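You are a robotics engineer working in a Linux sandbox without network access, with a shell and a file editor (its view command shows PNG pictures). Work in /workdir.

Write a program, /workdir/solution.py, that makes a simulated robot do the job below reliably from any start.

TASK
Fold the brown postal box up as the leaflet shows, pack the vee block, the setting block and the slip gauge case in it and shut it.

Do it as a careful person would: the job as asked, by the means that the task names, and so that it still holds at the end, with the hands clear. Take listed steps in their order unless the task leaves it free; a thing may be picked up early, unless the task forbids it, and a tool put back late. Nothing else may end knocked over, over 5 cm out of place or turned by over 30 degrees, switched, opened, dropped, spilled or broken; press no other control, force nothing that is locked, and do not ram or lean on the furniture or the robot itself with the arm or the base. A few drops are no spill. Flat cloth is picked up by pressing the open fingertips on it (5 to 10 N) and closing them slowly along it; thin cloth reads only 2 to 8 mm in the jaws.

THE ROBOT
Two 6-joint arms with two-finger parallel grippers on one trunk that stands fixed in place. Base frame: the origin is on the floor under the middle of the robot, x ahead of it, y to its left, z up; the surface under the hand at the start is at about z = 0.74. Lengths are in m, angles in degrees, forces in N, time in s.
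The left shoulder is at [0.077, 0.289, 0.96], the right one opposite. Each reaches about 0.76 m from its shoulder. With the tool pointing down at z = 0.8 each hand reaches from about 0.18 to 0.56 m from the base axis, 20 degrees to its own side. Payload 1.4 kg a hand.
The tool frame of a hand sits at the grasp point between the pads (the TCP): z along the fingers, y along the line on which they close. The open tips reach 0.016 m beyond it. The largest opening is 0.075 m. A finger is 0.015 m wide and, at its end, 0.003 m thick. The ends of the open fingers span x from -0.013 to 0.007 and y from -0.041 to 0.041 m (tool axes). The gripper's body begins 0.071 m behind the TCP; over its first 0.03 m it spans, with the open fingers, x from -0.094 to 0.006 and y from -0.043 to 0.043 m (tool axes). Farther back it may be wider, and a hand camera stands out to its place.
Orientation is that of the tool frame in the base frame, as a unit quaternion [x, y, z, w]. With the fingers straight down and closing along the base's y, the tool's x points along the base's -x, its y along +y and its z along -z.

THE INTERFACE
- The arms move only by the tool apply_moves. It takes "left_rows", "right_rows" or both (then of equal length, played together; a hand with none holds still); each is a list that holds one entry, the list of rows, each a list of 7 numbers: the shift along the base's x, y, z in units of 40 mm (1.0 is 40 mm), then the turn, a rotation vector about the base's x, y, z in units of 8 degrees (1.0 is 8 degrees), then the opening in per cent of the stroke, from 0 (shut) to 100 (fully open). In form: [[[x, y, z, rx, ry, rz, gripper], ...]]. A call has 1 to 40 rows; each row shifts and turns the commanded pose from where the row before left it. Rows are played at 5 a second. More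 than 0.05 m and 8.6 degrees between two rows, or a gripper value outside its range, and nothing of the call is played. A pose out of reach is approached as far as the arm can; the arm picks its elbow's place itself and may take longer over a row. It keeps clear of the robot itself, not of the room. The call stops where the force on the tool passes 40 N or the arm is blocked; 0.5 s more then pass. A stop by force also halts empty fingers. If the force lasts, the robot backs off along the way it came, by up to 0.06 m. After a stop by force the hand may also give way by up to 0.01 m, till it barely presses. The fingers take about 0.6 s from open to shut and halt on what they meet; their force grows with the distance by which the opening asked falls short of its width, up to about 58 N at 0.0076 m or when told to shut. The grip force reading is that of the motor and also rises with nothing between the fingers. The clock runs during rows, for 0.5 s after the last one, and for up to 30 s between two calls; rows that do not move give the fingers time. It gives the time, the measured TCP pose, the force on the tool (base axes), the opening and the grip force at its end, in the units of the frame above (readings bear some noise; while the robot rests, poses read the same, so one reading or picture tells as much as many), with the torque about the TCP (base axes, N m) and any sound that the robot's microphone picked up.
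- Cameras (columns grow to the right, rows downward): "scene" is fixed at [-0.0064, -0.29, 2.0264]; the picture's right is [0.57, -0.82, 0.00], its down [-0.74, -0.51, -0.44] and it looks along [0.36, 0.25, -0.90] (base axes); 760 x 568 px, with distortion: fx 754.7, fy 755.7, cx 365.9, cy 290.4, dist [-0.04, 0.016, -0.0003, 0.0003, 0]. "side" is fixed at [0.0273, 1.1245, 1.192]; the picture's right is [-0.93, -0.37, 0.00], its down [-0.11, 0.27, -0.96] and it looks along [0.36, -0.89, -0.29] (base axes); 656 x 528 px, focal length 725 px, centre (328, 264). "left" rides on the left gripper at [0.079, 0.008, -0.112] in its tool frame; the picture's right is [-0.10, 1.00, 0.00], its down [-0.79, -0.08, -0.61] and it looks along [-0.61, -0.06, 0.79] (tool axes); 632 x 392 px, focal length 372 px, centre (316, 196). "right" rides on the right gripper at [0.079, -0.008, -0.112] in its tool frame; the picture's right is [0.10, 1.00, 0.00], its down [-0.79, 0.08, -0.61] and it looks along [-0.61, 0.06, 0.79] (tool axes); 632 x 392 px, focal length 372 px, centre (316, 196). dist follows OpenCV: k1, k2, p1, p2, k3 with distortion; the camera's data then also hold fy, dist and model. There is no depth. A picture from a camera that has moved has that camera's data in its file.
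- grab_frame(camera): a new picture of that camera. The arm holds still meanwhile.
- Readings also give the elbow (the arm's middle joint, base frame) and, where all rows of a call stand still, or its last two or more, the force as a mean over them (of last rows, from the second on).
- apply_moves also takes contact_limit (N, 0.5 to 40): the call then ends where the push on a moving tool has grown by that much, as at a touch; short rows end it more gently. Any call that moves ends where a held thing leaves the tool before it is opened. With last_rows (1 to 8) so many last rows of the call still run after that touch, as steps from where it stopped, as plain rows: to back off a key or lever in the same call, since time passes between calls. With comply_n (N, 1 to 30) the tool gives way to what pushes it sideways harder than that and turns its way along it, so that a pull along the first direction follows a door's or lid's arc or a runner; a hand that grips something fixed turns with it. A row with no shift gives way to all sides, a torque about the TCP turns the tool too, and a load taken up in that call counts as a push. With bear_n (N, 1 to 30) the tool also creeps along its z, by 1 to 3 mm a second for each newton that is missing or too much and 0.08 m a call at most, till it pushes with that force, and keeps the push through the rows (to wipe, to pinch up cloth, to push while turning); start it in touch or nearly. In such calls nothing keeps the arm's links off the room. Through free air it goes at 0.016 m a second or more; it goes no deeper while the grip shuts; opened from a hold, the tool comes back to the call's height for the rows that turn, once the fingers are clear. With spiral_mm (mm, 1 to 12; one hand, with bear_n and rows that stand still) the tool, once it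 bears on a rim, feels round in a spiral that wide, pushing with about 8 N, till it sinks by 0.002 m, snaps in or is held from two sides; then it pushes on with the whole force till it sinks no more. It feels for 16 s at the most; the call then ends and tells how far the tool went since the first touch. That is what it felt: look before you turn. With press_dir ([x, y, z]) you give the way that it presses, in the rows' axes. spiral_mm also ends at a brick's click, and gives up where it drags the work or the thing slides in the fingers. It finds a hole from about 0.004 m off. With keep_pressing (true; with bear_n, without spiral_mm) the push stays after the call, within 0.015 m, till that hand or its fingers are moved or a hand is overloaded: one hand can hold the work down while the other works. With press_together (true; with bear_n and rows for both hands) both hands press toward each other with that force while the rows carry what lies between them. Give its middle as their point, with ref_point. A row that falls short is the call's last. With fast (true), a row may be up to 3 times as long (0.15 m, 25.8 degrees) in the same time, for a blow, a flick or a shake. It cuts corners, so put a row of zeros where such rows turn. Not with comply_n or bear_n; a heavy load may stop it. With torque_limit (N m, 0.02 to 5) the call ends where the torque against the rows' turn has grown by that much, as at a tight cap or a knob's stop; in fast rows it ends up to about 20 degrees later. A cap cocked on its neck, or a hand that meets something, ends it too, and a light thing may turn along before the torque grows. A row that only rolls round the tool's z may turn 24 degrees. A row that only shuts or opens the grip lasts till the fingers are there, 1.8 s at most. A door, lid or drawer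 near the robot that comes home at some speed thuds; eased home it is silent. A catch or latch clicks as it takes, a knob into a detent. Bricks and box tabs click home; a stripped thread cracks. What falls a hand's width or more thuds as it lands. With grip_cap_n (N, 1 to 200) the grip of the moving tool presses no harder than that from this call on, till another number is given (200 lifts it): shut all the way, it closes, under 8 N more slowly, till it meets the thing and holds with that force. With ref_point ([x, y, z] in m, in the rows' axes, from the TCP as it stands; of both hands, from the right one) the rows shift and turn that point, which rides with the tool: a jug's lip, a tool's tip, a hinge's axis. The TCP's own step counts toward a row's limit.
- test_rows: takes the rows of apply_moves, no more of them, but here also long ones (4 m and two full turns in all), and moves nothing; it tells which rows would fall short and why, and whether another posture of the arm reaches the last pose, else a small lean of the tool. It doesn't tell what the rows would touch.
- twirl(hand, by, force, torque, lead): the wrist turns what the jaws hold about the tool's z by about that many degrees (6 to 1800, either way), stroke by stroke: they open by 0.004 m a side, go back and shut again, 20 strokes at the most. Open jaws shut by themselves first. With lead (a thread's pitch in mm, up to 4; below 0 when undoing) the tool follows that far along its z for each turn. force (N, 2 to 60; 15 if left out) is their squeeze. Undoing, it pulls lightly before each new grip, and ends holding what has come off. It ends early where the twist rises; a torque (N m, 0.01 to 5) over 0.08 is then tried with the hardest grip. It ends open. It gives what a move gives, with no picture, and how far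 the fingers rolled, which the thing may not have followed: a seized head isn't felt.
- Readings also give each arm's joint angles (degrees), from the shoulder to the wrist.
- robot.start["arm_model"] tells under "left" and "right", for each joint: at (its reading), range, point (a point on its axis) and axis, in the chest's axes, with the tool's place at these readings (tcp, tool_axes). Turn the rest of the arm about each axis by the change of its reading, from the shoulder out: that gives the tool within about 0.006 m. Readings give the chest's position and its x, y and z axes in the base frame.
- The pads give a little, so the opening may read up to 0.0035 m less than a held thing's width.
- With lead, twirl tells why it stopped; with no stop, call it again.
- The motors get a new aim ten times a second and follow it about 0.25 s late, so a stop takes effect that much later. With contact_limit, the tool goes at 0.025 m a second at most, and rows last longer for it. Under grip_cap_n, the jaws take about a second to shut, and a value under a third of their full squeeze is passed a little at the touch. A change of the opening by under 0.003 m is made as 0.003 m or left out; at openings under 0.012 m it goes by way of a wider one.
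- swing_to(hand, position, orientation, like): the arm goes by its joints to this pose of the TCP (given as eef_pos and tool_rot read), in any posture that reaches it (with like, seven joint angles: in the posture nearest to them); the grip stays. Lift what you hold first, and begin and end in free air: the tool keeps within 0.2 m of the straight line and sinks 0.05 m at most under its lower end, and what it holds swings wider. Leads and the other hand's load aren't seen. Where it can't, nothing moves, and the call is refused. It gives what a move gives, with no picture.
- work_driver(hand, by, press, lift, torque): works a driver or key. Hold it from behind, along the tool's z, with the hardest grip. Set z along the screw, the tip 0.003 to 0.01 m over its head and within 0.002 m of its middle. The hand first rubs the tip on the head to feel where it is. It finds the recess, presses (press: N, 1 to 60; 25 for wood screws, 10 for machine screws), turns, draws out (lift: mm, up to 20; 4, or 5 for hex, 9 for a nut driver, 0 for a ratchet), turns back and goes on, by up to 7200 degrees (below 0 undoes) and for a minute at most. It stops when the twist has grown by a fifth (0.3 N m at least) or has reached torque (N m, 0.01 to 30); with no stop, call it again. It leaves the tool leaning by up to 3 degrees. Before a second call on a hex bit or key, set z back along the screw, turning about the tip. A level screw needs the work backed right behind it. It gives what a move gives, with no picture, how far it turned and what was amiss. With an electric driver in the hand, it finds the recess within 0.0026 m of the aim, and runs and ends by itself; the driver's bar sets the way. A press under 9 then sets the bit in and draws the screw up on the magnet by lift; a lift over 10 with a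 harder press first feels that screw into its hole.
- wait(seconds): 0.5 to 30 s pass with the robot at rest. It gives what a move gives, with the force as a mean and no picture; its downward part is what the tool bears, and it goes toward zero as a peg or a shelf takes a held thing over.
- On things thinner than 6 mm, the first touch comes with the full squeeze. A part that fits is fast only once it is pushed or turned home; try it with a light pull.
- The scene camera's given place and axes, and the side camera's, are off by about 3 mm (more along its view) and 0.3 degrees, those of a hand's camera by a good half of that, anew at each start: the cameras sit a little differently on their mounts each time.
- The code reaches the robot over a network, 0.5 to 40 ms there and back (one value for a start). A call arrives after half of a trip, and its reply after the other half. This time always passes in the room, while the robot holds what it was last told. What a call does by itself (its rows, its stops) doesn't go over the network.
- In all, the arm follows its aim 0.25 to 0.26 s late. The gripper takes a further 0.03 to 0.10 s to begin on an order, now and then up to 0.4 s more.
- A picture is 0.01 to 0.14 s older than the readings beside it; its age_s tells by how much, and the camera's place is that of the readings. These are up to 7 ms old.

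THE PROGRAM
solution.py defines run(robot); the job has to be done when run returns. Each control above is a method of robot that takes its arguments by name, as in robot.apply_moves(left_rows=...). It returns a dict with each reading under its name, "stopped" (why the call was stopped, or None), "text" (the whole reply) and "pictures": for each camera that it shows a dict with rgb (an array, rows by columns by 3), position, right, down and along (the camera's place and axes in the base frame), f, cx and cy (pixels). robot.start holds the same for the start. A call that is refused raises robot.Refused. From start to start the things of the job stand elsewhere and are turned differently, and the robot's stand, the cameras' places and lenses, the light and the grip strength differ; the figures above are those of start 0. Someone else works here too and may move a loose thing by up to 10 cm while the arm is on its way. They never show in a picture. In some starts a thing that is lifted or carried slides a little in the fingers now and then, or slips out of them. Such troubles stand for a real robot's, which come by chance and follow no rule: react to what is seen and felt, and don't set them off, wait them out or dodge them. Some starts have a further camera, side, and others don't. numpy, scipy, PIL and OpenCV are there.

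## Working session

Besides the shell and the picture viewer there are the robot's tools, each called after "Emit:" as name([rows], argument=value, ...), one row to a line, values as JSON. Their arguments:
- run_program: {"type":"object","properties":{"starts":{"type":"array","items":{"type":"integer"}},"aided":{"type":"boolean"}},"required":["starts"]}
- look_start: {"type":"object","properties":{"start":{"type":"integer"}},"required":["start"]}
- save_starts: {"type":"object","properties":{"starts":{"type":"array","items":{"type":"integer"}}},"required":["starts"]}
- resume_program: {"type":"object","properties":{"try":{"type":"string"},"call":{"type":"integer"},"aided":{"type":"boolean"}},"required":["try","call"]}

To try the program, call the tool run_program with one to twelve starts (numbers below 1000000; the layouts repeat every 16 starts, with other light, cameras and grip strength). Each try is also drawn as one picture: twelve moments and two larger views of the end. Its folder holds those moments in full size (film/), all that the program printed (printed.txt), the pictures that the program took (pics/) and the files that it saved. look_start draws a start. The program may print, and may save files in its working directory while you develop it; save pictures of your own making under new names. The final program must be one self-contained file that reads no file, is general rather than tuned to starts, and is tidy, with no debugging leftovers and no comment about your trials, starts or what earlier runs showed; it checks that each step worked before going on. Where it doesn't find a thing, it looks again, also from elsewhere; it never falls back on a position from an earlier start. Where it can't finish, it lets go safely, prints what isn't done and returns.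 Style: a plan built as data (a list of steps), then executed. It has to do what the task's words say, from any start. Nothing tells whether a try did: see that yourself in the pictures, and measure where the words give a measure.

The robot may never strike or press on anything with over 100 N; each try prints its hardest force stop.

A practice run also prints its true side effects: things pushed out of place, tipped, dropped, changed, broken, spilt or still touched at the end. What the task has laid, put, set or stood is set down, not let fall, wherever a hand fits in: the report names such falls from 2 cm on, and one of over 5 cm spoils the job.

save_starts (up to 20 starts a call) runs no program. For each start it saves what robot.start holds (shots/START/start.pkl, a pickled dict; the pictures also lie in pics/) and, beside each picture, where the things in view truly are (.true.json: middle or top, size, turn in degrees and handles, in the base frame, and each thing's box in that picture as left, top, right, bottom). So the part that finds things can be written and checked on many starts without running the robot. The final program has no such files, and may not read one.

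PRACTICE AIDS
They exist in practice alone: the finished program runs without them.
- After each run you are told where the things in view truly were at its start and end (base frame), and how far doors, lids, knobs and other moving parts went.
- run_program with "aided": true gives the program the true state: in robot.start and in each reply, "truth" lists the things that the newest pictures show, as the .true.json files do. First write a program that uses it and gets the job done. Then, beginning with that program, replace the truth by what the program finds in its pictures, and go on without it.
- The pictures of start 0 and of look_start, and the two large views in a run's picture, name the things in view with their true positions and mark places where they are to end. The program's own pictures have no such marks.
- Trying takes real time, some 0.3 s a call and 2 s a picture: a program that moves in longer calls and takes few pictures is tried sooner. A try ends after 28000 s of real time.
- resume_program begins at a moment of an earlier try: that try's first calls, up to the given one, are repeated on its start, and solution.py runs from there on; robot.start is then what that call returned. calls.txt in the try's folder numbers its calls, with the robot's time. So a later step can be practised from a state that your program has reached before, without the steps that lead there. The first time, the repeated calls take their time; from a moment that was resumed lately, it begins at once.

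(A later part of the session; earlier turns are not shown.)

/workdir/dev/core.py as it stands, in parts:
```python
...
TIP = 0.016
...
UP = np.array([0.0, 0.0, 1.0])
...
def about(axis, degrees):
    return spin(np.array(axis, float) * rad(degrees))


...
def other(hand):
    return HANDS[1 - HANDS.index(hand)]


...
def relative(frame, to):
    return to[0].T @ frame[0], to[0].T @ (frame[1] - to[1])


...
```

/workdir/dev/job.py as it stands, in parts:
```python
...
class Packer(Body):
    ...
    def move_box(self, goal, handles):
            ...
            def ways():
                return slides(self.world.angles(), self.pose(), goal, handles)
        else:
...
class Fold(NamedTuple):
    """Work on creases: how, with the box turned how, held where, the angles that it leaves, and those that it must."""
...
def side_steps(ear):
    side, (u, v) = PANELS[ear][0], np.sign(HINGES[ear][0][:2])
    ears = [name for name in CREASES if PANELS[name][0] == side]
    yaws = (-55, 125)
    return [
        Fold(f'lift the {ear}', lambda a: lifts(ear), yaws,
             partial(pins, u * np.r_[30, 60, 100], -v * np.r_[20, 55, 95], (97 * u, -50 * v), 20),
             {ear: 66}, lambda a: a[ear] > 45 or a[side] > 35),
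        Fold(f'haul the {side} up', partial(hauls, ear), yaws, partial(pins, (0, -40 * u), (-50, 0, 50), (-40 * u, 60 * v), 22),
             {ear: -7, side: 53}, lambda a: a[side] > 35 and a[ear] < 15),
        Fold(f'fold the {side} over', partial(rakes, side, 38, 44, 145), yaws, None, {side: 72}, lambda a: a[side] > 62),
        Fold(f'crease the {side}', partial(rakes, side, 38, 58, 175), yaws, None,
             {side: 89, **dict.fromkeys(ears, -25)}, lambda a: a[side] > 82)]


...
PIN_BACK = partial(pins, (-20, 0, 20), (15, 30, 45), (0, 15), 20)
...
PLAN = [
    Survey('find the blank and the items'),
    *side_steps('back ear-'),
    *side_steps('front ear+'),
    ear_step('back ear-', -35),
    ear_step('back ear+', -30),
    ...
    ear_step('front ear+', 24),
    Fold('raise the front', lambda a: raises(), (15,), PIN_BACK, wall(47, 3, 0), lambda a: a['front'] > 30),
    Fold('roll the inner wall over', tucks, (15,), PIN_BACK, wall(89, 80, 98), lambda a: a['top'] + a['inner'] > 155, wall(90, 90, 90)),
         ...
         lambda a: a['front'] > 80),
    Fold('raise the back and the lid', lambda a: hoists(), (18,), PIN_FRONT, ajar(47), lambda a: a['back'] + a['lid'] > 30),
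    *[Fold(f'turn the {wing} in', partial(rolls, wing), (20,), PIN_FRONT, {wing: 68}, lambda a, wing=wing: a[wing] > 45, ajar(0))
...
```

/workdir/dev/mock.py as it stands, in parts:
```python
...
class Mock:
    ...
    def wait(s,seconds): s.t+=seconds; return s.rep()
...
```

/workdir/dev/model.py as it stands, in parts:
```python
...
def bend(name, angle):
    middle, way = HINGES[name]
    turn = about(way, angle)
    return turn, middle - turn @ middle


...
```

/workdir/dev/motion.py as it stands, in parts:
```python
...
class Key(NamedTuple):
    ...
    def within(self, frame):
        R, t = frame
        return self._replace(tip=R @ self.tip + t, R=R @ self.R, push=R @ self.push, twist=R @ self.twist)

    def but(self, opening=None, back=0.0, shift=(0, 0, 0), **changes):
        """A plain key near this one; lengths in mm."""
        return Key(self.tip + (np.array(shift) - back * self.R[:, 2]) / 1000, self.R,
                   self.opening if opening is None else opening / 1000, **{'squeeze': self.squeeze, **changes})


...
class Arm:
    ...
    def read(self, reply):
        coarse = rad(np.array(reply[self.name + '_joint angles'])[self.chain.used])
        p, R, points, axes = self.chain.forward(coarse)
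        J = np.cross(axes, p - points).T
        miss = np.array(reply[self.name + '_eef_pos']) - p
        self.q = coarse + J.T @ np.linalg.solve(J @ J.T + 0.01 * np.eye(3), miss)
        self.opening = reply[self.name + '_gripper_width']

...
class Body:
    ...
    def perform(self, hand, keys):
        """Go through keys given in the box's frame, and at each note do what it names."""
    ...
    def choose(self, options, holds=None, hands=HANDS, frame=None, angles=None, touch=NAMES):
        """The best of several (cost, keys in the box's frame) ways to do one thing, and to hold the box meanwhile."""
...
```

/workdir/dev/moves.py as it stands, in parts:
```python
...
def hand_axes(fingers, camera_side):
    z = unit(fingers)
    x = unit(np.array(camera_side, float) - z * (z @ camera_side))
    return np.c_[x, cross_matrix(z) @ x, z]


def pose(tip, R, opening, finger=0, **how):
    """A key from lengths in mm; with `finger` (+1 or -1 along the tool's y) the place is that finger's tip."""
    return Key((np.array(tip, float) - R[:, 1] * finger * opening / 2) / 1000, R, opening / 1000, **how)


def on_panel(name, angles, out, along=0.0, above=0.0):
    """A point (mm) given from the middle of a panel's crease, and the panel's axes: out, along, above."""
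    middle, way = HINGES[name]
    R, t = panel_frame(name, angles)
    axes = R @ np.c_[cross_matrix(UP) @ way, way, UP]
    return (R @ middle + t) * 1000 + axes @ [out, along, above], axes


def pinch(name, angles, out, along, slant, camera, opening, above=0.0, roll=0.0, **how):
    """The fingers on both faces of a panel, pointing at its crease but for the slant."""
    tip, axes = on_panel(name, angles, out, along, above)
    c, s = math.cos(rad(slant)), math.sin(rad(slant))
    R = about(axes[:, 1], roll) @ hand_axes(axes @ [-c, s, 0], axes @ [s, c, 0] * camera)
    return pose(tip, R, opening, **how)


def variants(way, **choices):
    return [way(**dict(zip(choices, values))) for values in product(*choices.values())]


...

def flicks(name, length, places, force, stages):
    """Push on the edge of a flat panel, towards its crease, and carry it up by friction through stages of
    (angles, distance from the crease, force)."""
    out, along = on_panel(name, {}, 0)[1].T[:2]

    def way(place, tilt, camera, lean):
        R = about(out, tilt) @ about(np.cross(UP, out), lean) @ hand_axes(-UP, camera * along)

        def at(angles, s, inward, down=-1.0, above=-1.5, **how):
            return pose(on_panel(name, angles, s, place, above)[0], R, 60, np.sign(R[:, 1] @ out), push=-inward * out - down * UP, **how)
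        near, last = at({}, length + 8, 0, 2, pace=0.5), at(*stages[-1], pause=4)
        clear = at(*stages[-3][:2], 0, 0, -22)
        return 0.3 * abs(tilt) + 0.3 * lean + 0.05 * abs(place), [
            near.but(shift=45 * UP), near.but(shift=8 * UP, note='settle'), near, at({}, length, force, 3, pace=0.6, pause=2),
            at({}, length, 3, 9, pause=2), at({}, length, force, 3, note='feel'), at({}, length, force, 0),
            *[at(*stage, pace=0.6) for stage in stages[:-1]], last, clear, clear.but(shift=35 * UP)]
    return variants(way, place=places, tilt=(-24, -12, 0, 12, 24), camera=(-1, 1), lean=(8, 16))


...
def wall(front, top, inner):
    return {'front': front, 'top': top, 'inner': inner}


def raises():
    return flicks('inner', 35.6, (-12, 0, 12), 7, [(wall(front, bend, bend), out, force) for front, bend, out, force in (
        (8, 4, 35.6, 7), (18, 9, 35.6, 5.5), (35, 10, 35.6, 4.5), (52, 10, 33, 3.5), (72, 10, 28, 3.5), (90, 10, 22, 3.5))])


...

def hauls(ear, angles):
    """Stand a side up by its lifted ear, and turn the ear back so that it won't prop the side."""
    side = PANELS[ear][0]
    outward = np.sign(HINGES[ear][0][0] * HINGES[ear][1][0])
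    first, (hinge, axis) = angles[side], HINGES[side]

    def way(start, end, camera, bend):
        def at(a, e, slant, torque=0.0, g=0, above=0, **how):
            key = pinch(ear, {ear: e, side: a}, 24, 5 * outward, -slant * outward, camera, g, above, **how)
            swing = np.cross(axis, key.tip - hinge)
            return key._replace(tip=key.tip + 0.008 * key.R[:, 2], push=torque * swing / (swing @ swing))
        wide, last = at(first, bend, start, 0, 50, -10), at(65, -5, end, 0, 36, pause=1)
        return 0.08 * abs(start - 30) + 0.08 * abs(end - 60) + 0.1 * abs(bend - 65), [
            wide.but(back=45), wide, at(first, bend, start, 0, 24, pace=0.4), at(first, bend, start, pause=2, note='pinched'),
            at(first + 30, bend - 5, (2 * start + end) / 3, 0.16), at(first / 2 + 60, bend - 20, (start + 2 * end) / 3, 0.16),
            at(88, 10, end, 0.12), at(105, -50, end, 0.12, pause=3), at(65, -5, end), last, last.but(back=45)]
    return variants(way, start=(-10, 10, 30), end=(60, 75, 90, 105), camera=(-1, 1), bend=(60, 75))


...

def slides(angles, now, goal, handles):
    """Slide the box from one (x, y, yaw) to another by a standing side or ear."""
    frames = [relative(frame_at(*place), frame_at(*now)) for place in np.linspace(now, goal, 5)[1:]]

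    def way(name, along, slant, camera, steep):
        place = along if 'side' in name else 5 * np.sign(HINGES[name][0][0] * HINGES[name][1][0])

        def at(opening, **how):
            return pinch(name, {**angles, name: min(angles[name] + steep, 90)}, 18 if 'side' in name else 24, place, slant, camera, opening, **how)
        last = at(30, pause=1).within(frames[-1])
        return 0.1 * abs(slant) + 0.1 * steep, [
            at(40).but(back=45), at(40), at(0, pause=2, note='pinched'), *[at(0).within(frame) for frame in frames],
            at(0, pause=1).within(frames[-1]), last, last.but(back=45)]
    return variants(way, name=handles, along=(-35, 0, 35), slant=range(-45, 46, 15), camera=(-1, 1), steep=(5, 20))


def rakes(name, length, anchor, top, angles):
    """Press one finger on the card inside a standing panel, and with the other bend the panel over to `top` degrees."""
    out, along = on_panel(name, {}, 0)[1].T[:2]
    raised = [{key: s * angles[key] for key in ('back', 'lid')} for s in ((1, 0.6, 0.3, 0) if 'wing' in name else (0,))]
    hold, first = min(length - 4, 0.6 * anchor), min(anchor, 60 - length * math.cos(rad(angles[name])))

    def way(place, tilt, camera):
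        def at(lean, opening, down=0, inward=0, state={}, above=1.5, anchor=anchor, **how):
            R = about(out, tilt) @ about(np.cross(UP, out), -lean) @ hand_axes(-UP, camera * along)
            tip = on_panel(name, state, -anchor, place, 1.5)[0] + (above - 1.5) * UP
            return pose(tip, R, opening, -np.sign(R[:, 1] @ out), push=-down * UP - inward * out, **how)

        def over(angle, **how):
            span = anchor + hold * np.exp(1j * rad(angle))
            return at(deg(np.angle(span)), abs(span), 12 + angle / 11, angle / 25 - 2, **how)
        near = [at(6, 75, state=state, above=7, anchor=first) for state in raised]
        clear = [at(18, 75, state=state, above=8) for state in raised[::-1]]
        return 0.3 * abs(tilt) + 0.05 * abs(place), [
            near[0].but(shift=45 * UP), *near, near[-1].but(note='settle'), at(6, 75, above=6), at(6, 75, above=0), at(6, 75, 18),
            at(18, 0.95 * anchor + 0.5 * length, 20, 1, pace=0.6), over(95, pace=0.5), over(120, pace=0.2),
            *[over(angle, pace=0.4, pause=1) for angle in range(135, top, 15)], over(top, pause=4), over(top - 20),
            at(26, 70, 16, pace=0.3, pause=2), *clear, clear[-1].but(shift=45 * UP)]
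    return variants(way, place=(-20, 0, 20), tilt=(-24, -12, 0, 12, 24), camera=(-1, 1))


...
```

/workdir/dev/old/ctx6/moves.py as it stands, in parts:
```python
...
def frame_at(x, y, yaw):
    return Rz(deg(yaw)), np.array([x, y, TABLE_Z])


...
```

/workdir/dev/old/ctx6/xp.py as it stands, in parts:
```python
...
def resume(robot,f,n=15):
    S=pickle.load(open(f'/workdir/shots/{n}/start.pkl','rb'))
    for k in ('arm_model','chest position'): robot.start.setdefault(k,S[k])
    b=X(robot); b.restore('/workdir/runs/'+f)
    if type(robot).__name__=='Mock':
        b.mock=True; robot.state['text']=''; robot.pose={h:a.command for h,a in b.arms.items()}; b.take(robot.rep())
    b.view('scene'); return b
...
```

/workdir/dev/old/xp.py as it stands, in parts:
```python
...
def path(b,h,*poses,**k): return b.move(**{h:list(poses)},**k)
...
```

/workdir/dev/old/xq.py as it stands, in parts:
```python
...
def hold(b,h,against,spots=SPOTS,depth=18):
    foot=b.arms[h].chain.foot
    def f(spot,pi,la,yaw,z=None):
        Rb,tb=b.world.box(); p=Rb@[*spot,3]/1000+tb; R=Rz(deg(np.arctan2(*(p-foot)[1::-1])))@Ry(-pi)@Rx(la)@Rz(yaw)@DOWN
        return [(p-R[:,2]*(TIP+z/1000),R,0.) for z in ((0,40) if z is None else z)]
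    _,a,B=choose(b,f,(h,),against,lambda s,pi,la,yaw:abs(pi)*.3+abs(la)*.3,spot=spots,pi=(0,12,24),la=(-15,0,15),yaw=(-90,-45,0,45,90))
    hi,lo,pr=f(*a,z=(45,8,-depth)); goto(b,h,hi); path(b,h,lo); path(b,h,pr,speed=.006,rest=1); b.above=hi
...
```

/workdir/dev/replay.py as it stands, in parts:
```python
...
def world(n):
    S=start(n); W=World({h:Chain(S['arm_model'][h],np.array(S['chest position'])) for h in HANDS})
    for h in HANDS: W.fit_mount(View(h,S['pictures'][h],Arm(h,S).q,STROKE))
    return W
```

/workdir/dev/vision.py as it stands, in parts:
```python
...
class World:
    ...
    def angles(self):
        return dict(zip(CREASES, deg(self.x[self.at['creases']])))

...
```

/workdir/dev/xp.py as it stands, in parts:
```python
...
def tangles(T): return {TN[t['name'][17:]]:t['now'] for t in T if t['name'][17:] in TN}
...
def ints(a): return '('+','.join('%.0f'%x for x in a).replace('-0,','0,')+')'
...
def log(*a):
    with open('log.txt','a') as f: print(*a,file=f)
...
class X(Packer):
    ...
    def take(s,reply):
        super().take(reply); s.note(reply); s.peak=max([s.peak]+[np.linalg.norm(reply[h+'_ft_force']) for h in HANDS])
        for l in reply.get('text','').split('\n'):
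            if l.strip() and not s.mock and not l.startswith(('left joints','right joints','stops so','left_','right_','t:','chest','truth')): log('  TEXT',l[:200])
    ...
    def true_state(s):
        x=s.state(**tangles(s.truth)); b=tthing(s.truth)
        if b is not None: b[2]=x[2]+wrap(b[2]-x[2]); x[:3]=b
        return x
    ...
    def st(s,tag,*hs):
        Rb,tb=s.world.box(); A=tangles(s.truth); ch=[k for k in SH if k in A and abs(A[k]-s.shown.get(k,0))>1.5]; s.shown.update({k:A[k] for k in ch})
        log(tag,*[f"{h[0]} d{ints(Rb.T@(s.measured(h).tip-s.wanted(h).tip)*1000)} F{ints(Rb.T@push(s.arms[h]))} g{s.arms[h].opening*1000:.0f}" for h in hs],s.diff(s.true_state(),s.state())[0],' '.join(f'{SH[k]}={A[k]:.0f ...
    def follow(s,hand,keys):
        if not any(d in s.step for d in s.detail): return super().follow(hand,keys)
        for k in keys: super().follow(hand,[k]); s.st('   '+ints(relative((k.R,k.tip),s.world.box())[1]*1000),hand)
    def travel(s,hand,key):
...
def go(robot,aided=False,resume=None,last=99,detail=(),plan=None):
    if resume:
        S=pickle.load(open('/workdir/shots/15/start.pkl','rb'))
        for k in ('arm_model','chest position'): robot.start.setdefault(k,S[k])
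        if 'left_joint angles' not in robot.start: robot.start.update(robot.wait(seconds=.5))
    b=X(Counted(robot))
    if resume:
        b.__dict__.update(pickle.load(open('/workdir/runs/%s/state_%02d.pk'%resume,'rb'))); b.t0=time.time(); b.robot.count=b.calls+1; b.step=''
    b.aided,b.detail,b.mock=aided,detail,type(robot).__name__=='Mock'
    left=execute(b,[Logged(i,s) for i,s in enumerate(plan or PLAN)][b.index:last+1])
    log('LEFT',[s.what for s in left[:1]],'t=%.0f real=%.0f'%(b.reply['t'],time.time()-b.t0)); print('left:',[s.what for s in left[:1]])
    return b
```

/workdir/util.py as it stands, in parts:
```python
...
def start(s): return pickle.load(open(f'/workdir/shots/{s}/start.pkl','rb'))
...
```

```bash
cd /workdir && cat runs/074_start15/log.txt
```

```text
LEFT [] t=440 real=0
  move_box.ways left room 26 merit 116 (joints) #14 (402,113,23)
    => i76 box(2,3,1) peak 5
(np.float64(106.1056163063009), np.float64(14.728155980742507), 'right', np.int64(30)) joints 20
lean 8 tilt 12 g 75 seat (3, 9) off (0,4,-0) r d(7,44,23) F(1,1,-3) g75 box(1,0,0) s-=89 s+=81 fe-=81 fe+=87 be-=85 be+=83
     -0.2(0,0,-0)
  realign right (2,-7,-1)
lean 8 tilt -12 g 75 seat (3, 9) off (0,4,-0) r d(0,1,5) F(0,7,-1) g75 box(0,0,-1) fr=6 tp=5 in=4
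     6.8(12,10,8) 1.7(0,0,-0)
lean 8 tilt 6 g 75 seat (3, 9) off (0,5,-0) r d(-5,1,3) F(1,7,-1) g75 box(0,0,0) 
     7.0(12,10,9) 5.2(12,11,9) 2.0(0,0,-0)
lean 8 tilt 0 g 75 seat (3, 9) off (0,5,-0) r d(-2,2,5) F(0,7,-1) g75 box(0,0,0) 
     6.8(12,10,9) 0.3(0,0,-0)
lean 8 tilt -6 g 75 seat (3, 9) off (0,5,-0) r d(-2,1,5) F(0,7,-0) g75 box(1,0,0) 
     6.7(12,10,9) 2.0(0,0,-0)
lean 5 tilt 0 g 75 seat (3, 9) off (0,5,-0) r d(-3,1,3) F(0,7,0) g75 box(0,0,0) 
     6.9(12,10,9) 5.1(12,10,9) 4.1(12,10,9) 1.4(0,0,-0)
lean 12 tilt 0 g 75 seat (3, 9) off (0,4,-0) r d(-2,1,4) F(0,7,-0) g75 box(0,0,0) 
     3.8(0,0,-0)
lean 16 tilt 0 g 75 seat (3, 9) off (0,4,-0) r d(-3,2,4) F(0,7,-0) g75 box(0,0,0) 
     6.9(12,11,9) 5.3(13,11,10) 4.5(12,10,9) 1.6(0,0,-0)
lean 12 tilt 0 g 75 seat (0, 20) off (0,5,-0) r d(-1,1,2) F(0,7,1) g75 box(0,0,0) 
     6.4(0,0,0)
lean 0 tilt 0 g 0 seat (3, 9) off (0,6,-0) r d(-2,2,5) F(0,7,-0) g0 box(0,0,0) 
     6.4(13,11,10) 1.9(0,0,-0)
  realign right (-5,3,-0)
lean -8 tilt 0 g 0 seat (3, 9) off (0,5,-0) r d(3,2,5) F(0,6,-1) g0 box(0,0,0) 
     6.1(13,10,9) 4.3(14,10,9) 3.4(14,10,9) 2.6(14,10,8) 1.6(0,0,0)
lean -15 tilt 0 g 0 seat (3, 9) off (0,5,-0) r d(2,2,3) F(0,7,-0) g0 box(0,0,0) 
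     6.3(13,10,9) 4.5(13,10,9) 3.7(13,10,9) 1.8(0,0,0)
lean -8 tilt 10 g 0 seat (3, 9) off (0,6,-0) r d(1,1,2) F(0,7,-0) g0 box(0,0,0) 
     6.6(12,9,8) 4.8(12,9,8) 3.9(12,9,8) 1.8(0,0,0)
lean -8 tilt -10 g 0 seat (3, 9) off (0,5,-0) r d(3,2,8) F(0,6,-2) g0 box(0,0,0) fr=8 tp=6 in=6
     6.0(13,10,8) 4.3(13,10,8) 2.7(0,0,-0)
end r d(5,-1,1) F(0,0,-1) g0 box(0,0,0) fr=0 tp=-0 in=-0
```

```bash
cd /workdir && cat > solution.py <<'E'
import sys; sys.path[:0]=['/workdir/dev','/workdir']
from xp import *
def run(robot):
    b=go(robot, aided=True, resume=('070_start15',13), last=12)
    b.move_box(np.array([.42,.05,rad(0)]),['side-','side+'])
    ch=b.choose(raises(),PIN_BACK(),hands=['right']); hand,idle=ch.hand,other(ch.hand); log(ch[:4],ch.why)
    b.travel(idle, ch.hold[0].within(b.world.box())); b.perform(idle, ch.hold[1:])
    name,length='inner',35.6
    out, along = on_panel(name, {}, 0)[1].T[:2]
    for lean,tilt,g,mode in [(8,0,75,'hold'),(-8,0,0,'hold'),(-8,0,0,'hold10'),(12,0,75,'fast'),(8,0,75,'fast'),(5,0,75,'fast'),(-8,0,0,'fast')]:
        force=10 if mode=='hold10' else 7
        R = about(out, tilt) @ about(np.cross(UP, out), lean) @ hand_axes(-UP, along)
        def at(angles, s, inward, down=-1.0, above=-1.5, **how):
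            return pose(on_panel(name, angles, s+4*(g==0), 0, above)[0], R, g, np.sign(R[:, 1] @ out), push=-inward * out - down * UP, **how)
        near=at({}, length + 8, 0, 2, pace=0.5)
        b.world.x[:3]=b.true_state()[:3]
        try:
            b.travel(hand,near.but(shift=30*UP).within(b.world.box()))
            b.perform(hand,[near.but(shift=8 * UP, note='settle'), near, at({}, length, 7, 3, pace=0.6, pause=2), at({}, length, 3,9, pause=2), at({}, length, force, 3, note='feel')])
            o=[]; Rb,tb=b.world.box(); F=(Rb,tb+b.offset)
            if 'hold' in mode:
                b.follow(hand,[at(wall(9,5,5),length,force,pace=3).within(F)])
                for k in range(24):
                    b.take(b.robot.wait(seconds=.5)); A=tangles(b.truth); o.append(ints([A['front'],A['top'],A['inner']]))
                    if A['front']<1 or A['front']>18: break
                log(lean,g,mode,len(o),o[0],*o[-2:])
                b.perform(hand,[at({}, length+12, 0, 0,pace=2),near.but(shift=30*UP)])
            else:
                b.follow(hand,[at(wall(18,9,9),length,7,pace=4).within(F),at(wall(40,10,10),length,5.5,pace=4).within(F)])
                b.st(f'{lean} {g} {mode}',hand)
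                b.follow(hand,[at(wall(40,10,10),length,0,0,-40,pace=2).within(F)]); b.st('  after',hand)
                if tangles(b.truth)['front']>3: break
        except Trouble as t: log(lean,tilt,'trouble',t)
    b.st('end',hand)
E
```

```text
(no output)
```

Emit:
resume_program(try="070_start15", call=205, aided=true)

```text
start 15: the program ran to its end; ended at 591 s after 119 calls; force stops 0; side effects: post box is still touched; picture: runs/075_start15/film.png
truly, at the start (base frame, m): brown postal box middle [0.428, 0.008, 0.741], turned -45.0 degrees; vee block middle [0.608, -0.138, 0.752], turned -61.0 degrees; brown postal box inside top [0.429, 0.009, 0.743], turned -45.0 degrees; setting block middle [0.703, -0.279, 0.75], turned 60.0 degrees; slip gauge case middle [0.664, -0.053, 0.751], turned 60.0 degrees; brown postal box left side middle [0.357, 0.08, 0.741], turned to 0.0 degrees (shut 90.0, open 0.0); brown postal box left front ear middle [0.292, 0.015, 0.741], turned to 0.0 degrees (shut 90.0, open 0.0); brown postal box inner wall middle [0.332, -0.087, 0.741], turned to -0.0 degrees (shut 90.0, open 0.0); brown postal box right front ear middle [0.434, -0.128, 0.741], turned to 0.0 degrees (shut 90.0, open 0.0); brown postal box left back ear middle [0.422, 0.143, 0.741], turned to 0.0 degrees (shut 90.0, open 0.0); brown postal box wall top middle [0.348, -0.071, 0.741], turned to -0.0 degrees (shut 90.0, open 0.0); brown postal box front wall middle [0.364, -0.056, 0.741], turned to -0.0 degrees (shut 90.0, open 0.0); brown postal box back wall middle [0.493, 0.072, 0.741], turned to -0.0 degrees (shut 90.0, open 0.0); brown postal box right side middle [0.499, -0.063, 0.741], turned to 0.0 degrees (shut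 90.0, open 0.0); brown postal box left lid wing middle [0.491, 0.199, 0.741], turned to 0.0 degrees (shut 90.0, open 0.0); brown postal box lid middle [0.554, 0.132, 0.741], turned to -0.0 degrees (shut 90.0, open 0.0)
truly, at the end (base frame, m): brown postal box middle [0.424, 0.054, 0.741], turned 0.0 degrees; vee block middle [0.608, -0.138, 0.752], turned -61.0 degrees; brown postal box inside top [0.424, 0.056, 0.743], turned 0.0 degrees; setting block middle [0.703, -0.279, 0.75], turned 60.0 degrees; slip gauge case middle [0.664, -0.053, 0.751], turned 60.0 degrees; brown postal box inner wall middle [0.425, -0.08, 0.754], turned to 0.4 degrees (shut 90.0, open 0.0); brown postal box wall top middle [0.425, -0.058, 0.75], turned to 0.2 degrees (shut 90.0, open 0.0); brown postal box front wall middle [0.425, -0.036, 0.745], turned to 11.5 degrees (shut 90.0, open 0.0); brown postal box left back ear middle [0.363, 0.124, 0.761], turned to 84.8 degrees (shut 90.0, open 0.0); brown postal box back wall middle [0.424, 0.145, 0.741], turned to 0.0 degrees (shut 90.0, open 0.0); brown postal box left side middle [0.342, 0.054, 0.761], turned to 88.0 degrees (shut 90.0, open 0.0); brown postal box right back ear middle [0.487, 0.125, 0.763], turned to 82.9 degrees (shut 90.0, open 0.0); brown postal box left front ear middle [0.365, -0.018, 0.761], turned to 81.1 degrees (shut 90.0, open 0.0); brown postal box right front ear middle [0.486, -0.015, 0.764], turned to 87.2 degrees (shut 90.0, open 0.0); brown postal box right side middle [0.509, 0.054, 0.76], turned to 81.0 degrees (shut 90.0, open 0.0); brown postal box lid middle [0.423, 0.23, 0.742], turned to 0.0 degrees (shut 90.0, open 0.0)
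truly, parts that move: brown postal box left side turns from 90 (shut) to 0 (open) degrees: 0 at the start, 0 to 90.1 on the way, 88 at the end; brown postal box left front ear turns from 90 (shut) to 0 (open) degrees: 0 at the start, 0 to 82 on the way, 81.1 at the end; brown postal box inner wall turns from 90 (shut) to 0 (open) degrees: -0 at the start, -0.3 to 12.5 on the way, 0.4 at the end; brown postal box right front ear turns from 90 (shut) to 0 (open) degrees: 0 at the start, 0 to 87.3 on the way, 87.2 at the end; brown postal box left back ear turns from 90 (shut) to 0 (open) degrees: 0 at the start, 0 to 84.9 on the way, 84.8 at the end; brown postal box wall top turns from 90 (shut) to 0 (open) degrees: -0 at the start, -0.3 to 14.2 on the way, 0.2 at the end; brown postal box front wall turns from 90 (shut) to 0 (open) degrees: -0 at the start, -0 to 33.8 on the way, 11.5 at the end; brown postal box back wall turns from 90 (shut) to 0 (open) degrees: -0 at the start, -0 to -0 on the way, 0 at the end
left: []
```

```bash
cd /workdir && cat runs/075_start15/log.txt
```

```text
LEFT [] t=440 real=0
  move_box.ways left room 26 merit 116 (joints) #14 (402,113,23)
    => i76 box(3,4,1) peak 5
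(np.float64(106.15935562192416), np.float64(14.781895296365786), 'right', np.int64(30)) joints 20
8 75 hold 24 (11,8,7) (11,8,7) (11,8,7)
-8 0 hold 24 (11,9,8) (11,9,8) (11,9,8)
-8 0 hold10 24 (11,12,10) (11,12,10) (11,12,10)
12 75 fast r d(6,30,9) F(0,1,1) g75 box(0,0,0) s-=89 s+=81 fe-=81 fe+=87 be-=85 be+=83
  after r d(2,-8,-2) F(0,0,-0) g75 box(0,0,0) 
8 75 fast r d(0,-2,-6) F(1,5,2) g75 box(0,0,0) fr=34 tp=14 in=12
  after r d(1,-7,-1) F(0,0,-0) g75 box(0,0,0) fr=12 tp=0 in=0
end r d(1,-7,-1) F(0,0,-0) g75 box(0,0,0) 
```

```bash
cd /workdir
python3 - <<'E'
import re
p='/workdir/dev/moves.py'; s=open(p).read()
a=s.index('def flicks('); b=s.index('def hauls(')
s=s[:a]+'''def flicks(name, length, places, leans, now, stages):
    """Push on a panel's edge, towards its crease, and carry it up by friction through stages of
    (angles, distance from the crease, force)."""
    out, along = on_panel(name, {}, 0)[1].T[:2]
    force, height = stages[0][2], on_panel(name, now, length)[0][2]
    under = min(height - 3, 10) if height > 8 else 1.5
    stages = [stage for stage in stages[:-3] if on_panel(name, stage[0], length)[0][2] > height + 5] + stages[-3:]

    def way(place, tilt, camera, lean):
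        R = about(out, tilt) @ about(np.cross(UP, out), lean) @ hand_axes(-UP, camera * along)

        def at(angles, s, inward, down=-1.0, above=-under, **how):
            return pose(on_panel(name, angles, s, place, above)[0], R, 60, np.sign(R[:, 1] @ out), push=-inward * out - down * UP, **how)
        if height > 8:
            near, *meet = at(now, length + 10, 0, 0), at(now, length, force, 0, pace=0.6)
        else:
            near, *meet = (at({}, length + 8, 0, 2, pace=0.5), at({}, length, force, 3, pace=0.6, pause=2), at({}, length, 3, 9, pause=2),
                           at({}, length, force, 3, note='feel'), at({}, length, force, 0))
        clear = at(*stages[-3][:2], 0, 0, -22)
        return 0.4 * abs(tilt) + 0.3 * abs(lean - leans[0]) + 0.05 * abs(place), [
            near.but(shift=45 * UP), near.but(shift=8 * UP, note='settle'), near, *meet,
            *[at(*stage, pace=0.6) for stage in stages[:-1]], at(*stages[-1], above=-1.5, pause=4), clear, clear.but(shift=35 * UP)]
    return variants(way, place=places, tilt=(-20, -12, -6, 0, 6, 12, 20), camera=(-1, 1), lean=leans)


def lifts(ear, angles):
    length, place = 49 if 'front' in ear else 47.2, -4 * np.sign(HINGES[ear][0][0] * HINGES[ear][1][0])
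    return flicks(ear, length, [place], (7, 14), angles, [({ear: a}, length - inset, force) for a, inset, force in (
        (13, 0, 6), (26, 0, 6), (42, 1, 5), (60, 5, 2.8), (80, 11, 1.8), (112, 13, 1.4))])


def wall(front, top, inner):
    return {'front': front, 'top': top, 'inner': inner}


def raises(angles):
    return flicks('inner', 35.6, (-12, 0, 12), (16, 10), angles, [(wall(front, bend, bend), out, force) for front, bend, out, force in (
        (18, 6, 35.6, 5), (35, 10, 35.6, 4.5), (52, 10, 33, 3.5), (72, 10, 28, 3.5), (90, 10, 22, 3.5))])


def ajar(angle):
    """The back and the lid when the lid has come up that far from flat."""
    back = min(0.58 * angle, 90)
    return {'back': back, 'lid': angle - back}


def hoists(angles):
    return flicks('flap', 30.2, (-40, 0, 40), (20, 12), angles, [({'back': back, 'lid': lid}, out, force) for back, lid, out, force in (
        (16, 10, 30, 2), (26, 24, 26, 2), (36, 34, 20, 1.5), (50, 42, 15, 1.3), (70, 48, 12, 1.3))])


'''+s[b:]
a=s.index('def slides('); b=s.index('def rakes(')
s=s[:a]+'''def steers(angles, handles, frames, down):
    """Pinch the box by a standing side or ear and take it through frames, bearing down on it."""
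    def way(name, along, slant, camera, steep):
        place = along if 'side' in name else 5 * np.sign(HINGES[name][0][0] * HINGES[name][1][0])

        def at(opening, **how):
            return pinch(name, {**angles, name: min(angles[name] + steep, 90)}, 18 if 'side' in name else 24, place, slant, camera,
                         opening, squeeze=45 if down else 30, **how)
        last = at(30, pause=1).within(frames[-1])
        return 0.1 * abs(slant) + 0.1 * steep, [
            at(40).but(back=45), at(40), at(0, pause=2, note='pinched'),
            *[at(0).within(frame)._replace(push=-down * UP) for frame in frames], at(0, pause=1).within(frames[-1]), last, last.but(back=45)]
    return variants(way, name=handles, along=(-35, 0, 35), slant=range(-45, 46, 15), camera=(-1, 1), steep=(5, 20))


def slides(angles, handles, now, goal):
    """Slide the box from one (x, y, yaw) to another."""
    return steers(angles, handles, [relative(frame_at(*place), frame_at(*now)) for place in np.linspace(now, goal, 5)[1:]], 0)


def rocks(crease, by, angles):
    """Rock the tray over a crease and back, so that the table bends up the panel beyond it."""
    return steers(angles, ['side-', 'side+'], [bend(crease, -by * s) for s in (0.25, 0.5, 0.75, 1, 1, 1, 0.75, 0.5, 0.25, 0)], 5)


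'''+s[b:]
open(p,'w').write(s)
p='/workdir/dev/job.py'; s=open(p).read()
s=s.replace("slides(self.world.angles(), self.pose(), goal, handles)","slides(self.world.angles(), handles, self.pose(), goal)")
s=s.replace("lambda a: lifts(ear)","partial(lifts, ear)").replace("lambda a: hoists()","hoists")
s=s.replace("    Fold('raise the front', lambda a: raises(),","    Fold('bend the front up', partial(rocks, 'front', 50), (15,), None, {'front': 15}, lambda a: a['front'] > 7),\n    Fold('raise the front', raises,")
s=s.replace("    Fold('raise the back and","    Fold('bend the back up', partial(rocks, 'back', 60), (15,), None, {'back': 20}, lambda a: a['back'] > 7),\n    Fold('raise the back and")
open(p,'w').write(s)
E
cat > solution.py <<'E'
import sys; sys.path[:0]=['/workdir/dev','/workdir']
from xp import *
def run(robot):
    go(robot, aided=True, resume=('070_start15',13), detail=('bend the',), plan=[s._replace(tries=2) if isinstance(s,Fold) else s for s in PLAN])
E
python3 dev/mock.py 15 | sed -n 28,48p
```

```text
  Fold.do.ways left room 19 merit 105 (box 25) #5 (400,110,24)
13 bend the front up  t=328.4 call=94 real=14
  Fold.do.ways right room 25 merit 116 (joints) #12 (400,110,24)
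14 raise the front  t=344.2 call=98 real=15
  Fold.do.ways right room 16 merit 107 (joints 18) #46 (400,110,24)
15 roll the inner wall over  t=370.6 call=106 real=17
  Fold.do.ways right room 17 merit 106 (box 28) #5 (400,110,24)
17 bend the back up  t=407.1 call=115 real=19
  Fold.do.ways left room 23 merit 116 (joints) #124 (400,110,24)
18 raise the back and the lid  t=422.1 call=119 real=20
  Fold.do.ways left room 18 merit 108 (joints 22) #68 (400,110,24)
19 turn the wing- in  t=453.8 call=128 real=21
  Fold.do.ways left room 5 merit 101 (joints 6) #83 (400,110,24)
20 turn the wing+ in  t=485.2 call=138 real=22
  Fold.do.ways left room 12 merit 106 (joints 13) #63 (400,110,24)
21 turn the flap in  t=515.6 call=148 real=23
  Fold.do.ways left room 14 merit 112 (joints) #314 (400,110,24)
22 crease the wing-  t=534.0 call=154 real=24
  Fold.do.ways left room 16 merit 116 (joints) #15 (400,110,24)
23 crease the wing+  t=557.5 call=159 real=24
  Fold.do.ways left room 8 merit 104 (box) #16 (400,110,24)
```

Emit:
resume_program(try="070_start15", call=205, aided=true)

```text
start 15: the program ran to its end; ended at 575 s after 63 calls; force stops 0; side effects: none; picture: runs/076_start15/film.png
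truly, at the start (base frame, m): brown postal box middle [0.428, 0.008, 0.741], turned -45.0 degrees; vee block middle [0.608, -0.138, 0.752], turned -61.0 degrees; brown postal box inside top [0.429, 0.009, 0.743], turned -45.0 degrees; setting block middle [0.703, -0.279, 0.75], turned 60.0 degrees; slip gauge case middle [0.664, -0.053, 0.751], turned 60.0 degrees; brown postal box left side middle [0.357, 0.08, 0.741], turned to 0.0 degrees (shut 90.0, open 0.0); brown postal box left front ear middle [0.292, 0.015, 0.741], turned to 0.0 degrees (shut 90.0, open 0.0); brown postal box inner wall middle [0.332, -0.087, 0.741], turned to -0.0 degrees (shut 90.0, open 0.0); brown postal box right front ear middle [0.434, -0.128, 0.741], turned to 0.0 degrees (shut 90.0, open 0.0); brown postal box left back ear middle [0.422, 0.143, 0.741], turned to 0.0 degrees (shut 90.0, open 0.0); brown postal box wall top middle [0.348, -0.071, 0.741], turned to -0.0 degrees (shut 90.0, open 0.0); brown postal box front wall middle [0.364, -0.056, 0.741], turned to -0.0 degrees (shut 90.0, open 0.0); brown postal box back wall middle [0.493, 0.072, 0.741], turned to -0.0 degrees (shut 90.0, open 0.0); brown postal box right side middle [0.499, -0.063, 0.741], turned to 0.0 degrees (shut 90.0, open 0.0); brown postal box left lid wing middle [0.491, 0.199, 0.741], turned to 0.0 degrees (shut 90.0, open 0.0); brown postal box lid middle [0.554, 0.132, 0.741], turned to -0.0 degrees (shut 90.0, open 0.0)
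truly, at the end (base frame, m): brown postal box middle [0.407, 0.106, 0.742], turned 22.0 degrees; vee block middle [0.608, -0.138, 0.752], turned -61.0 degrees; brown postal box inside top [0.406, 0.108, 0.743], turned 22.0 degrees; setting block middle [0.703, -0.279, 0.75], turned 60.0 degrees; slip gauge case middle [0.664, -0.053, 0.751], turned 60.0 degrees; brown postal box lid flap middle [0.31, 0.344, 0.741], turned to 0.0 degrees (shut 90.0, open 0.0); brown postal box lid middle [0.34, 0.269, 0.741], turned to 0.0 degrees (shut 90.0, open 0.0); brown postal box right lid wing middle [0.424, 0.306, 0.742], turned to 0.0 degrees (shut 90.0, open 0.0); brown postal box left lid wing middle [0.255, 0.237, 0.742], turned to 0.1 degrees (shut 90.0, open 0.0); brown postal box back wall middle [0.372, 0.19, 0.741], turned to -0.0 degrees (shut 90.0, open 0.0); brown postal box right back ear middle [0.44, 0.196, 0.765], turned to 82.9 degrees (shut 90.0, open 0.0); brown postal box left back ear middle [0.319, 0.146, 0.766], turned to 84.8 degrees (shut 90.0, open 0.0); brown postal box right side middle [0.486, 0.138, 0.76], turned to 77.4 degrees (shut 90.0, open 0.0); brown postal box left side middle [0.326, 0.073, 0.76], turned to 74.1 degrees (shut 90.0, open 0.0); brown postal box left front ear middle [0.374, 0.015, 0.766], turned to 81.0 degrees (shut 90.0, open 0.0); brown postal box inner wall middle [0.447, 0.007, 0.794], turned to 1.2 degrees (shut 90.0, open 0.0)
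truly, parts that move: brown postal box left side turns from 90 (shut) to 0 (open) degrees: 0 at the start, 0 to 91.2 on the way, 74.1 at the end; brown postal box left front ear turns from 90 (shut) to 0 (open) degrees: 0 at the start, 0 to 107.7 on the way, 81 at the end; brown postal box inner wall turns from 90 (shut) to 0 (open) degrees: -0 at the start, -0 to 8.5 on the way, 1.2 at the end; brown postal box right front ear turns from 90 (shut) to 0 (open) degrees: 0 at the start, 0 to 108.9 on the way, 87.3 at the end; brown postal box left back ear turns from 90 (shut) to 0 (open) degrees: 0 at the start, 0 to 84.9 on the way, 84.8 at the end; brown postal box wall top turns from 90 (shut) to 0 (open) degrees: -0 at the start, -0 to 10.5 on the way, 1.1 at the end; brown postal box front wall turns from 90 (shut) to 0 (open) degrees: -0 at the start, -0 to 93.4 on the way, 54.9 at the end; brown postal box back wall turns from 90 (shut) to 0 (open) degrees: -0 at the start, -0.5 to -0 on the way, -0 at the end
left: ['roll the inner wall over']
```

```bash
cd /workdir && cat runs/076_start15/log.txt
```

```text
13 bend the front up  t=439.8 call=206 real=0
  Fold.do.ways right room 22 merit 116 (joints) #12 (402,113,23)
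   (-82,-35,64) r d(0,-1,-0) F(0,0,-0) g40 box(-1,-1,0) s-=88 s+=81 fe-=81 fe+=87 be-=85 be+=83
   (-82,-35,19) r d(-4,-2,-0) F(1,0,-0) g40 box(-1,-1,0) 
   (-82,-35,19) r d(-2,-1,-0) F(0,0,-0) g2 box(-2,-1,0) s-=91
   (-82,-40,27) r d(-5,-13,-2) F(0,2,-5) g2 box(-5,-16,-1) fr=10
   (-82,-46,33) r d(-5,-12,-2) F(0,3,-6) g2 box(-4,-20,0) fr=21
   (-82,-54,38) r d(-3,-13,-3) F(0,3,-6) g2 box(-3,-29,-1) fe-=85 fr=35
   (-82,-62,41) r d(-3,-12,-4) F(1,4,-7) g2 box(-2,-40,-1) fe-=87 fr=48
   (-82,-62,41) r d(-3,-12,-3) F(1,4,-7) g2 box(-2,-41,-1) 
   (-82,-62,41) r d(-3,-12,-3) F(1,4,-7) g2 box(-2,-41,-1) 
   (-82,-54,38) r d(-3,-11,-2) F(0,2,-6) g2 box(-2,-30,-1) fr=36
   (-82,-46,33) r d(-3,-11,-3) F(0,1,-5) g2 box(-2,-22,-1) fe-=86 fr=25
   (-82,-40,27) r d(-4,-10,-3) F(0,1,-5) g2 box(-3,-16,-1) fr=22
   (-82,-35,19) r d(-4,-8,-1) F(0,0,-4) g2 box(-2,-12,-1) fe-=84 fr=20
   (-82,-35,19) r d(-1,-6,3) F(1,0,-1) g2 box(0,-9,-1) fe-=82
   (-82,-35,19) r d(-1,-6,3) F(0,0,-1) g30 box(0,-9,-1) 
   (-82,-35,64) r d(0,-5,1) F(0,0,0) g30 box(0,-9,-1) 
    => i75 box(1,-8,-1) fr=20 peak 10
14 raise the front  t=465.5 call=228 real=32
  Fold.do.ways right room 15 merit 106 (joints 20) #74 (406,106,22)
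  realign left (5,-5,1)
  realign left (-9,4,-3)
    => i79 box(0,0,0) s-=87 fr=45 peak 27
15 roll the inner wall over  t=495.7 call=243 real=61
  Fold.do.ways right room 16 merit 106 (box 28) #5 (406,106,22)
    => i83 box(0,0,0) s-=80 fr=53 peak 25
15 roll the inner wall over  t=535.1 call=256 real=106
  Fold.do.ways right room 15 merit 105 (box 28) #5 (406,106,22)
    => i87 box(1,0,0) s-=74 peak 25
LEFT ['roll the inner wall over'] t=575 real=154
```

```bash
cd /workdir && cat > solution.py <<'E'
import sys; sys.path[:0]=['/workdir/dev','/workdir']
from xp import *
def run(robot):
    go(robot, aided=True, resume=('076_start15',15), detail=('roll the',), last=15, plan=[s._replace(tries=1) if isinstance(s,Fold) else s for s in PLAN])
E
grep -n -E "^24[0-4] " runs/076_start15/calls.txt; grep -v fit runs/051_start15/printed.txt | head -30 | cut -c1-150
```

```text
240:240 495.7 s grab_frame
241:241 495.8 s grab_frame
242:242 495.9 s grab_frame
243:243 499.9 s apply_moves
244:244 502.6 s apply_moves
start box(0,0,1)+0 t0 s-=81 s+=83 fe-=83 fe+=80 be-=70 be+=68 fr=48
best tuck right merit 107 box 28 pin 16
 pinned l d(-7,5,-2) F(-1,0,-20) g0 box(0,-0,0)+0 t0 
 e r d(-6,-5,6) F(1,-3,-12) g43 box(0,-1,0)-0 t0 s-=83 fe-=100 fe+=102 fr=92 tp=57 in=48
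 f r d(-8,-7,-14) F(-0,-4,-3) g34 box(0,-1,0)-0 t0 s-=89 s+=89 fe-=89 fe+=89 fr=88 tp=93 in=66
 g r d(-8,-0,-12) F(0,-3,-2) g24 box(0,-1,0)-0 t0 
 h r d(-7,2,-9) F(1,-1,3) g15 box(0,-1,0)-0 t0 tp=72 in=99
 up r d(-6,3,-20) F(0,-1,7) g15 box(0,-1,0)-0 t0 
 shut r d(-6,0,-20) F(-0,-1,6) g9 box(0,-1,0)-0 t0 fr=90 in=109
 12 r d(-8,-2,-23) F(-1,-1,-4) g9 box(0,-1,0)-0 t0 in=107
 18 r d(-8,-2,-19) F(-1,-1,-12) g9 box(0,-1,0)-0 t0 tp=76 in=104
 24 r d(-11,-4,-15) F(-1,-1,-19) g9 box(0,-1,0)-0 t0 
 ease r d(-7,-2,-10) F(-0,-1,-5) g13 box(0,-1,0)-0 t0 in=101
 done box(0,-1,1)-0 t0 
saved at t 426.2
{'back': 0.0, 'back ear-': 69.6, 'back ear+': 67.6, 'side+': 89.1, 'side-': 89.1, 'top': 77.3, 'inner': 101.4, 'front': 89.4, 'front ear+': 89.5, 'fro
```

```bash
cd /workdir && python3 - <<'E'
p='dev/xp.py'; s=open(p).read()
s=s.replace("        if 'left_joint angles' not in robot.start: robot.start.update(robot.wait(seconds=.5))","        waited='left_joint angles' not in robot.start\n        if waited: robot.start.update(robot.wait(seconds=.5))")
s=s.replace("b.robot.count=b.calls+1;","b.robot.count=b.calls+waited-(resume[0][:3]=='076');")
open(p,'w').write(s)
E
```

```text
(no output)
```

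Emit:
resume_program(try="076_start15", call=242, aided=true)

```text
start 15: the program ran to its end; ended at 546 s after 30 calls; force stops 0; side effects: none; picture: runs/077_start15/film.png
truly, at the start (base frame, m): brown postal box middle [0.428, 0.008, 0.741], turned -45.0 degrees; vee block middle [0.608, -0.138, 0.752], turned -61.0 degrees; brown postal box inside top [0.429, 0.009, 0.743], turned -45.0 degrees; setting block middle [0.703, -0.279, 0.75], turned 60.0 degrees; slip gauge case middle [0.664, -0.053, 0.751], turned 60.0 degrees; brown postal box left side middle [0.357, 0.08, 0.741], turned to 0.0 degrees (shut 90.0, open 0.0); brown postal box left front ear middle [0.292, 0.015, 0.741], turned to 0.0 degrees (shut 90.0, open 0.0); brown postal box inner wall middle [0.332, -0.087, 0.741], turned to -0.0 degrees (shut 90.0, open 0.0); brown postal box right front ear middle [0.434, -0.128, 0.741], turned to 0.0 degrees (shut 90.0, open 0.0); brown postal box left back ear middle [0.422, 0.143, 0.741], turned to 0.0 degrees (shut 90.0, open 0.0); brown postal box wall top middle [0.348, -0.071, 0.741], turned to -0.0 degrees (shut 90.0, open 0.0); brown postal box front wall middle [0.364, -0.056, 0.741], turned to -0.0 degrees (shut 90.0, open 0.0); brown postal box back wall middle [0.493, 0.072, 0.741], turned to -0.0 degrees (shut 90.0, open 0.0); brown postal box right side middle [0.499, -0.063, 0.741], turned to 0.0 degrees (shut 90.0, open 0.0); brown postal box left lid wing middle [0.491, 0.199, 0.741], turned to 0.0 degrees (shut 90.0, open 0.0); brown postal box lid middle [0.554, 0.132, 0.741], turned to -0.0 degrees (shut 90.0, open 0.0)
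truly, at the end (base frame, m): brown postal box middle [0.406, 0.106, 0.742], turned 22.0 degrees; vee block middle [0.608, -0.138, 0.752], turned -61.0 degrees; brown postal box inside top [0.405, 0.108, 0.743], turned 22.0 degrees; setting block middle [0.703, -0.279, 0.75], turned 60.0 degrees; slip gauge case middle [0.664, -0.053, 0.751], turned 60.0 degrees; brown postal box lid flap middle [0.309, 0.344, 0.741], turned to 0.0 degrees (shut 90.0, open 0.0); brown postal box lid middle [0.34, 0.269, 0.742], turned to -0.0 degrees (shut 90.0, open 0.0); brown postal box right lid wing middle [0.423, 0.306, 0.742], turned to 0.0 degrees (shut 90.0, open 0.0); brown postal box left lid wing middle [0.254, 0.237, 0.742], turned to 0.1 degrees (shut 90.0, open 0.0); brown postal box back wall middle [0.372, 0.19, 0.742], turned to 0.0 degrees (shut 90.0, open 0.0); brown postal box right back ear middle [0.438, 0.196, 0.764], turned to 82.9 degrees (shut 90.0, open 0.0); brown postal box left back ear middle [0.321, 0.147, 0.764], turned to 84.9 degrees (shut 90.0, open 0.0); brown postal box right side middle [0.485, 0.138, 0.76], turned to 79.8 degrees (shut 90.0, open 0.0); brown postal box left side middle [0.327, 0.074, 0.76], turned to 79.0 degrees (shut 90.0, open 0.0); brown postal box inner wall middle [0.447, 0.005, 0.793], turned to 1.1 degrees (shut 90.0, open 0.0); brown postal box left front ear middle [0.376, 0.016, 0.764], turned to 81.0 degrees (shut 90.0, open 0.0)
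truly, parts that move: brown postal box left side turns from 90 (shut) to 0 (open) degrees: 0 at the start, 0 to 91.2 on the way, 79 at the end; brown postal box left front ear turns from 90 (shut) to 0 (open) degrees: 0 at the start, 0 to 123.4 on the way, 81 at the end; brown postal box inner wall turns from 90 (shut) to 0 (open) degrees: -0 at the start, -0 to 9.9 on the way, 1.1 at the end; brown postal box right front ear turns from 90 (shut) to 0 (open) degrees: 0 at the start, 0 to 126.4 on the way, 87.3 at the end; brown postal box left back ear turns from 90 (shut) to 0 (open) degrees: 0 at the start, 0 to 84.9 on the way, 84.9 at the end; brown postal box wall top turns from 90 (shut) to 0 (open) degrees: -0 at the start, -0 to 13.6 on the way, 1 at the end; brown postal box front wall turns from 90 (shut) to 0 (open) degrees: -0 at the start, -0 to 94.7 on the way, 53.4 at the end; brown postal box back wall turns from 90 (shut) to 0 (open) degrees: -0 at the start, -0.5 to -0 on the way, 0 at the end
left: ['roll the inner wall over']
```

```bash
cd /workdir && cat runs/077_start15/log.txt
```

```text
15 roll the inner wall over  t=495.9 call=242 real=0
  Fold.do.ways right room 16 merit 106 (box 28) #5 (406,106,22)
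   (-20,30,7) l d(-1,0,-2) F(1,-1,-0) g0 box(0,0,0) s-=87 fr=45
   (-20,30,3) l d(-3,5,-3) F(-1,0,-20) g0 box(0,0,0) 
   (-8,-170,72) r d(-2,-3,-1) F(0,0,0) g50 box(0,0,-0) 
   (0,-159,34) r d(-1,-5,0) F(0,0,-1) g50 box(0,0,-0) 
   (0,-112,64) r d(-2,3,1) F(0,1,-0) g50 box(0,0,-0) fe-=88 fr=79 tp=3 in=2
   (0,-83,64) r d(-3,-4,1) F(0,3,-2) g50 box(0,0,-0) fe-=90 fe+=91 fr=91 tp=9 in=7
   (0,-69,54) r d(-4,-19,-3) F(1,4,-5) g50 box(0,0,-0) fe-=100 fe+=95 tp=13 in=9
   (0,-65,44) r d(-4,-29,-4) F(1,4,-8) g50 box(0,0,-0) fe-=107 fe+=98 tp=4 in=2
   (0,-66,36) r d(-19,-37,-33) F(0,1,-2) g50 box(0,0,-0) fe-=90 fe+=91 tp=7 in=6
   (0,-64,28) r d(-19,-43,-27) F(0,0,-3) g43 box(0,0,-0) 
   (0,-64,20) r d(-19,-45,-18) F(1,1,-4) g33 box(0,0,-0) 
   (0,-65,15) r d(-19,-41,-13) F(1,2,-4) g22 box(0,0,-0) 
   (0,-68,14) r d(-9,-25,-5) F(1,3,0) g15 box(0,0,-0) fe-=95 fe+=92 tp=11 in=9
   (-2,-68,26) r d(-4,-18,0) F(0,2,-1) g15 box(0,0,-0) tp=10
   (-2,-68,26) r d(-4,-15,0) F(1,1,-1) g0 box(0,0,-0) fe-=90 fe+=91 tp=6 in=5
   (-2,-68,26) r d(-16,-16,-21) F(0,1,-7) g0 box(0,0,-0) tp=11 in=9
   (0,-68,14) r d(-19,-14,-13) F(-1,0,-19) g0 box(0,0,-0) s-=85 fe-=96 fe+=93 tp=13
   (0,-68,14) r d(-18,-22,-12) F(1,1,-6) g12 box(0,0,-0) fe-=115 fe+=102
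   (0,-68,14) r d(-12,-27,-6) F(1,2,0) g29 box(0,0,-0) s-=80 fe-=123 fe+=126 fr=95
   (-11,-68,68) r d(-4,-15,-7) F(0,1,2) g29 box(0,0,-0) fe-=95 fe+=96 fr=91 tp=6 in=5
   (-20,30,7) l d(5,-3,1) F(0,-1,-1) g0 box(0,0,0) fe-=81 fe+=87 fr=53 tp=1 in=1
   (-20,30,53) l d(6,-3,1) F(0,-1,-1) g0 box(0,0,0) 
    => i83 box(0,0,0) s-=79 fr=53 peak 26
LEFT ['roll the inner wall over'] t=546 real=66
```

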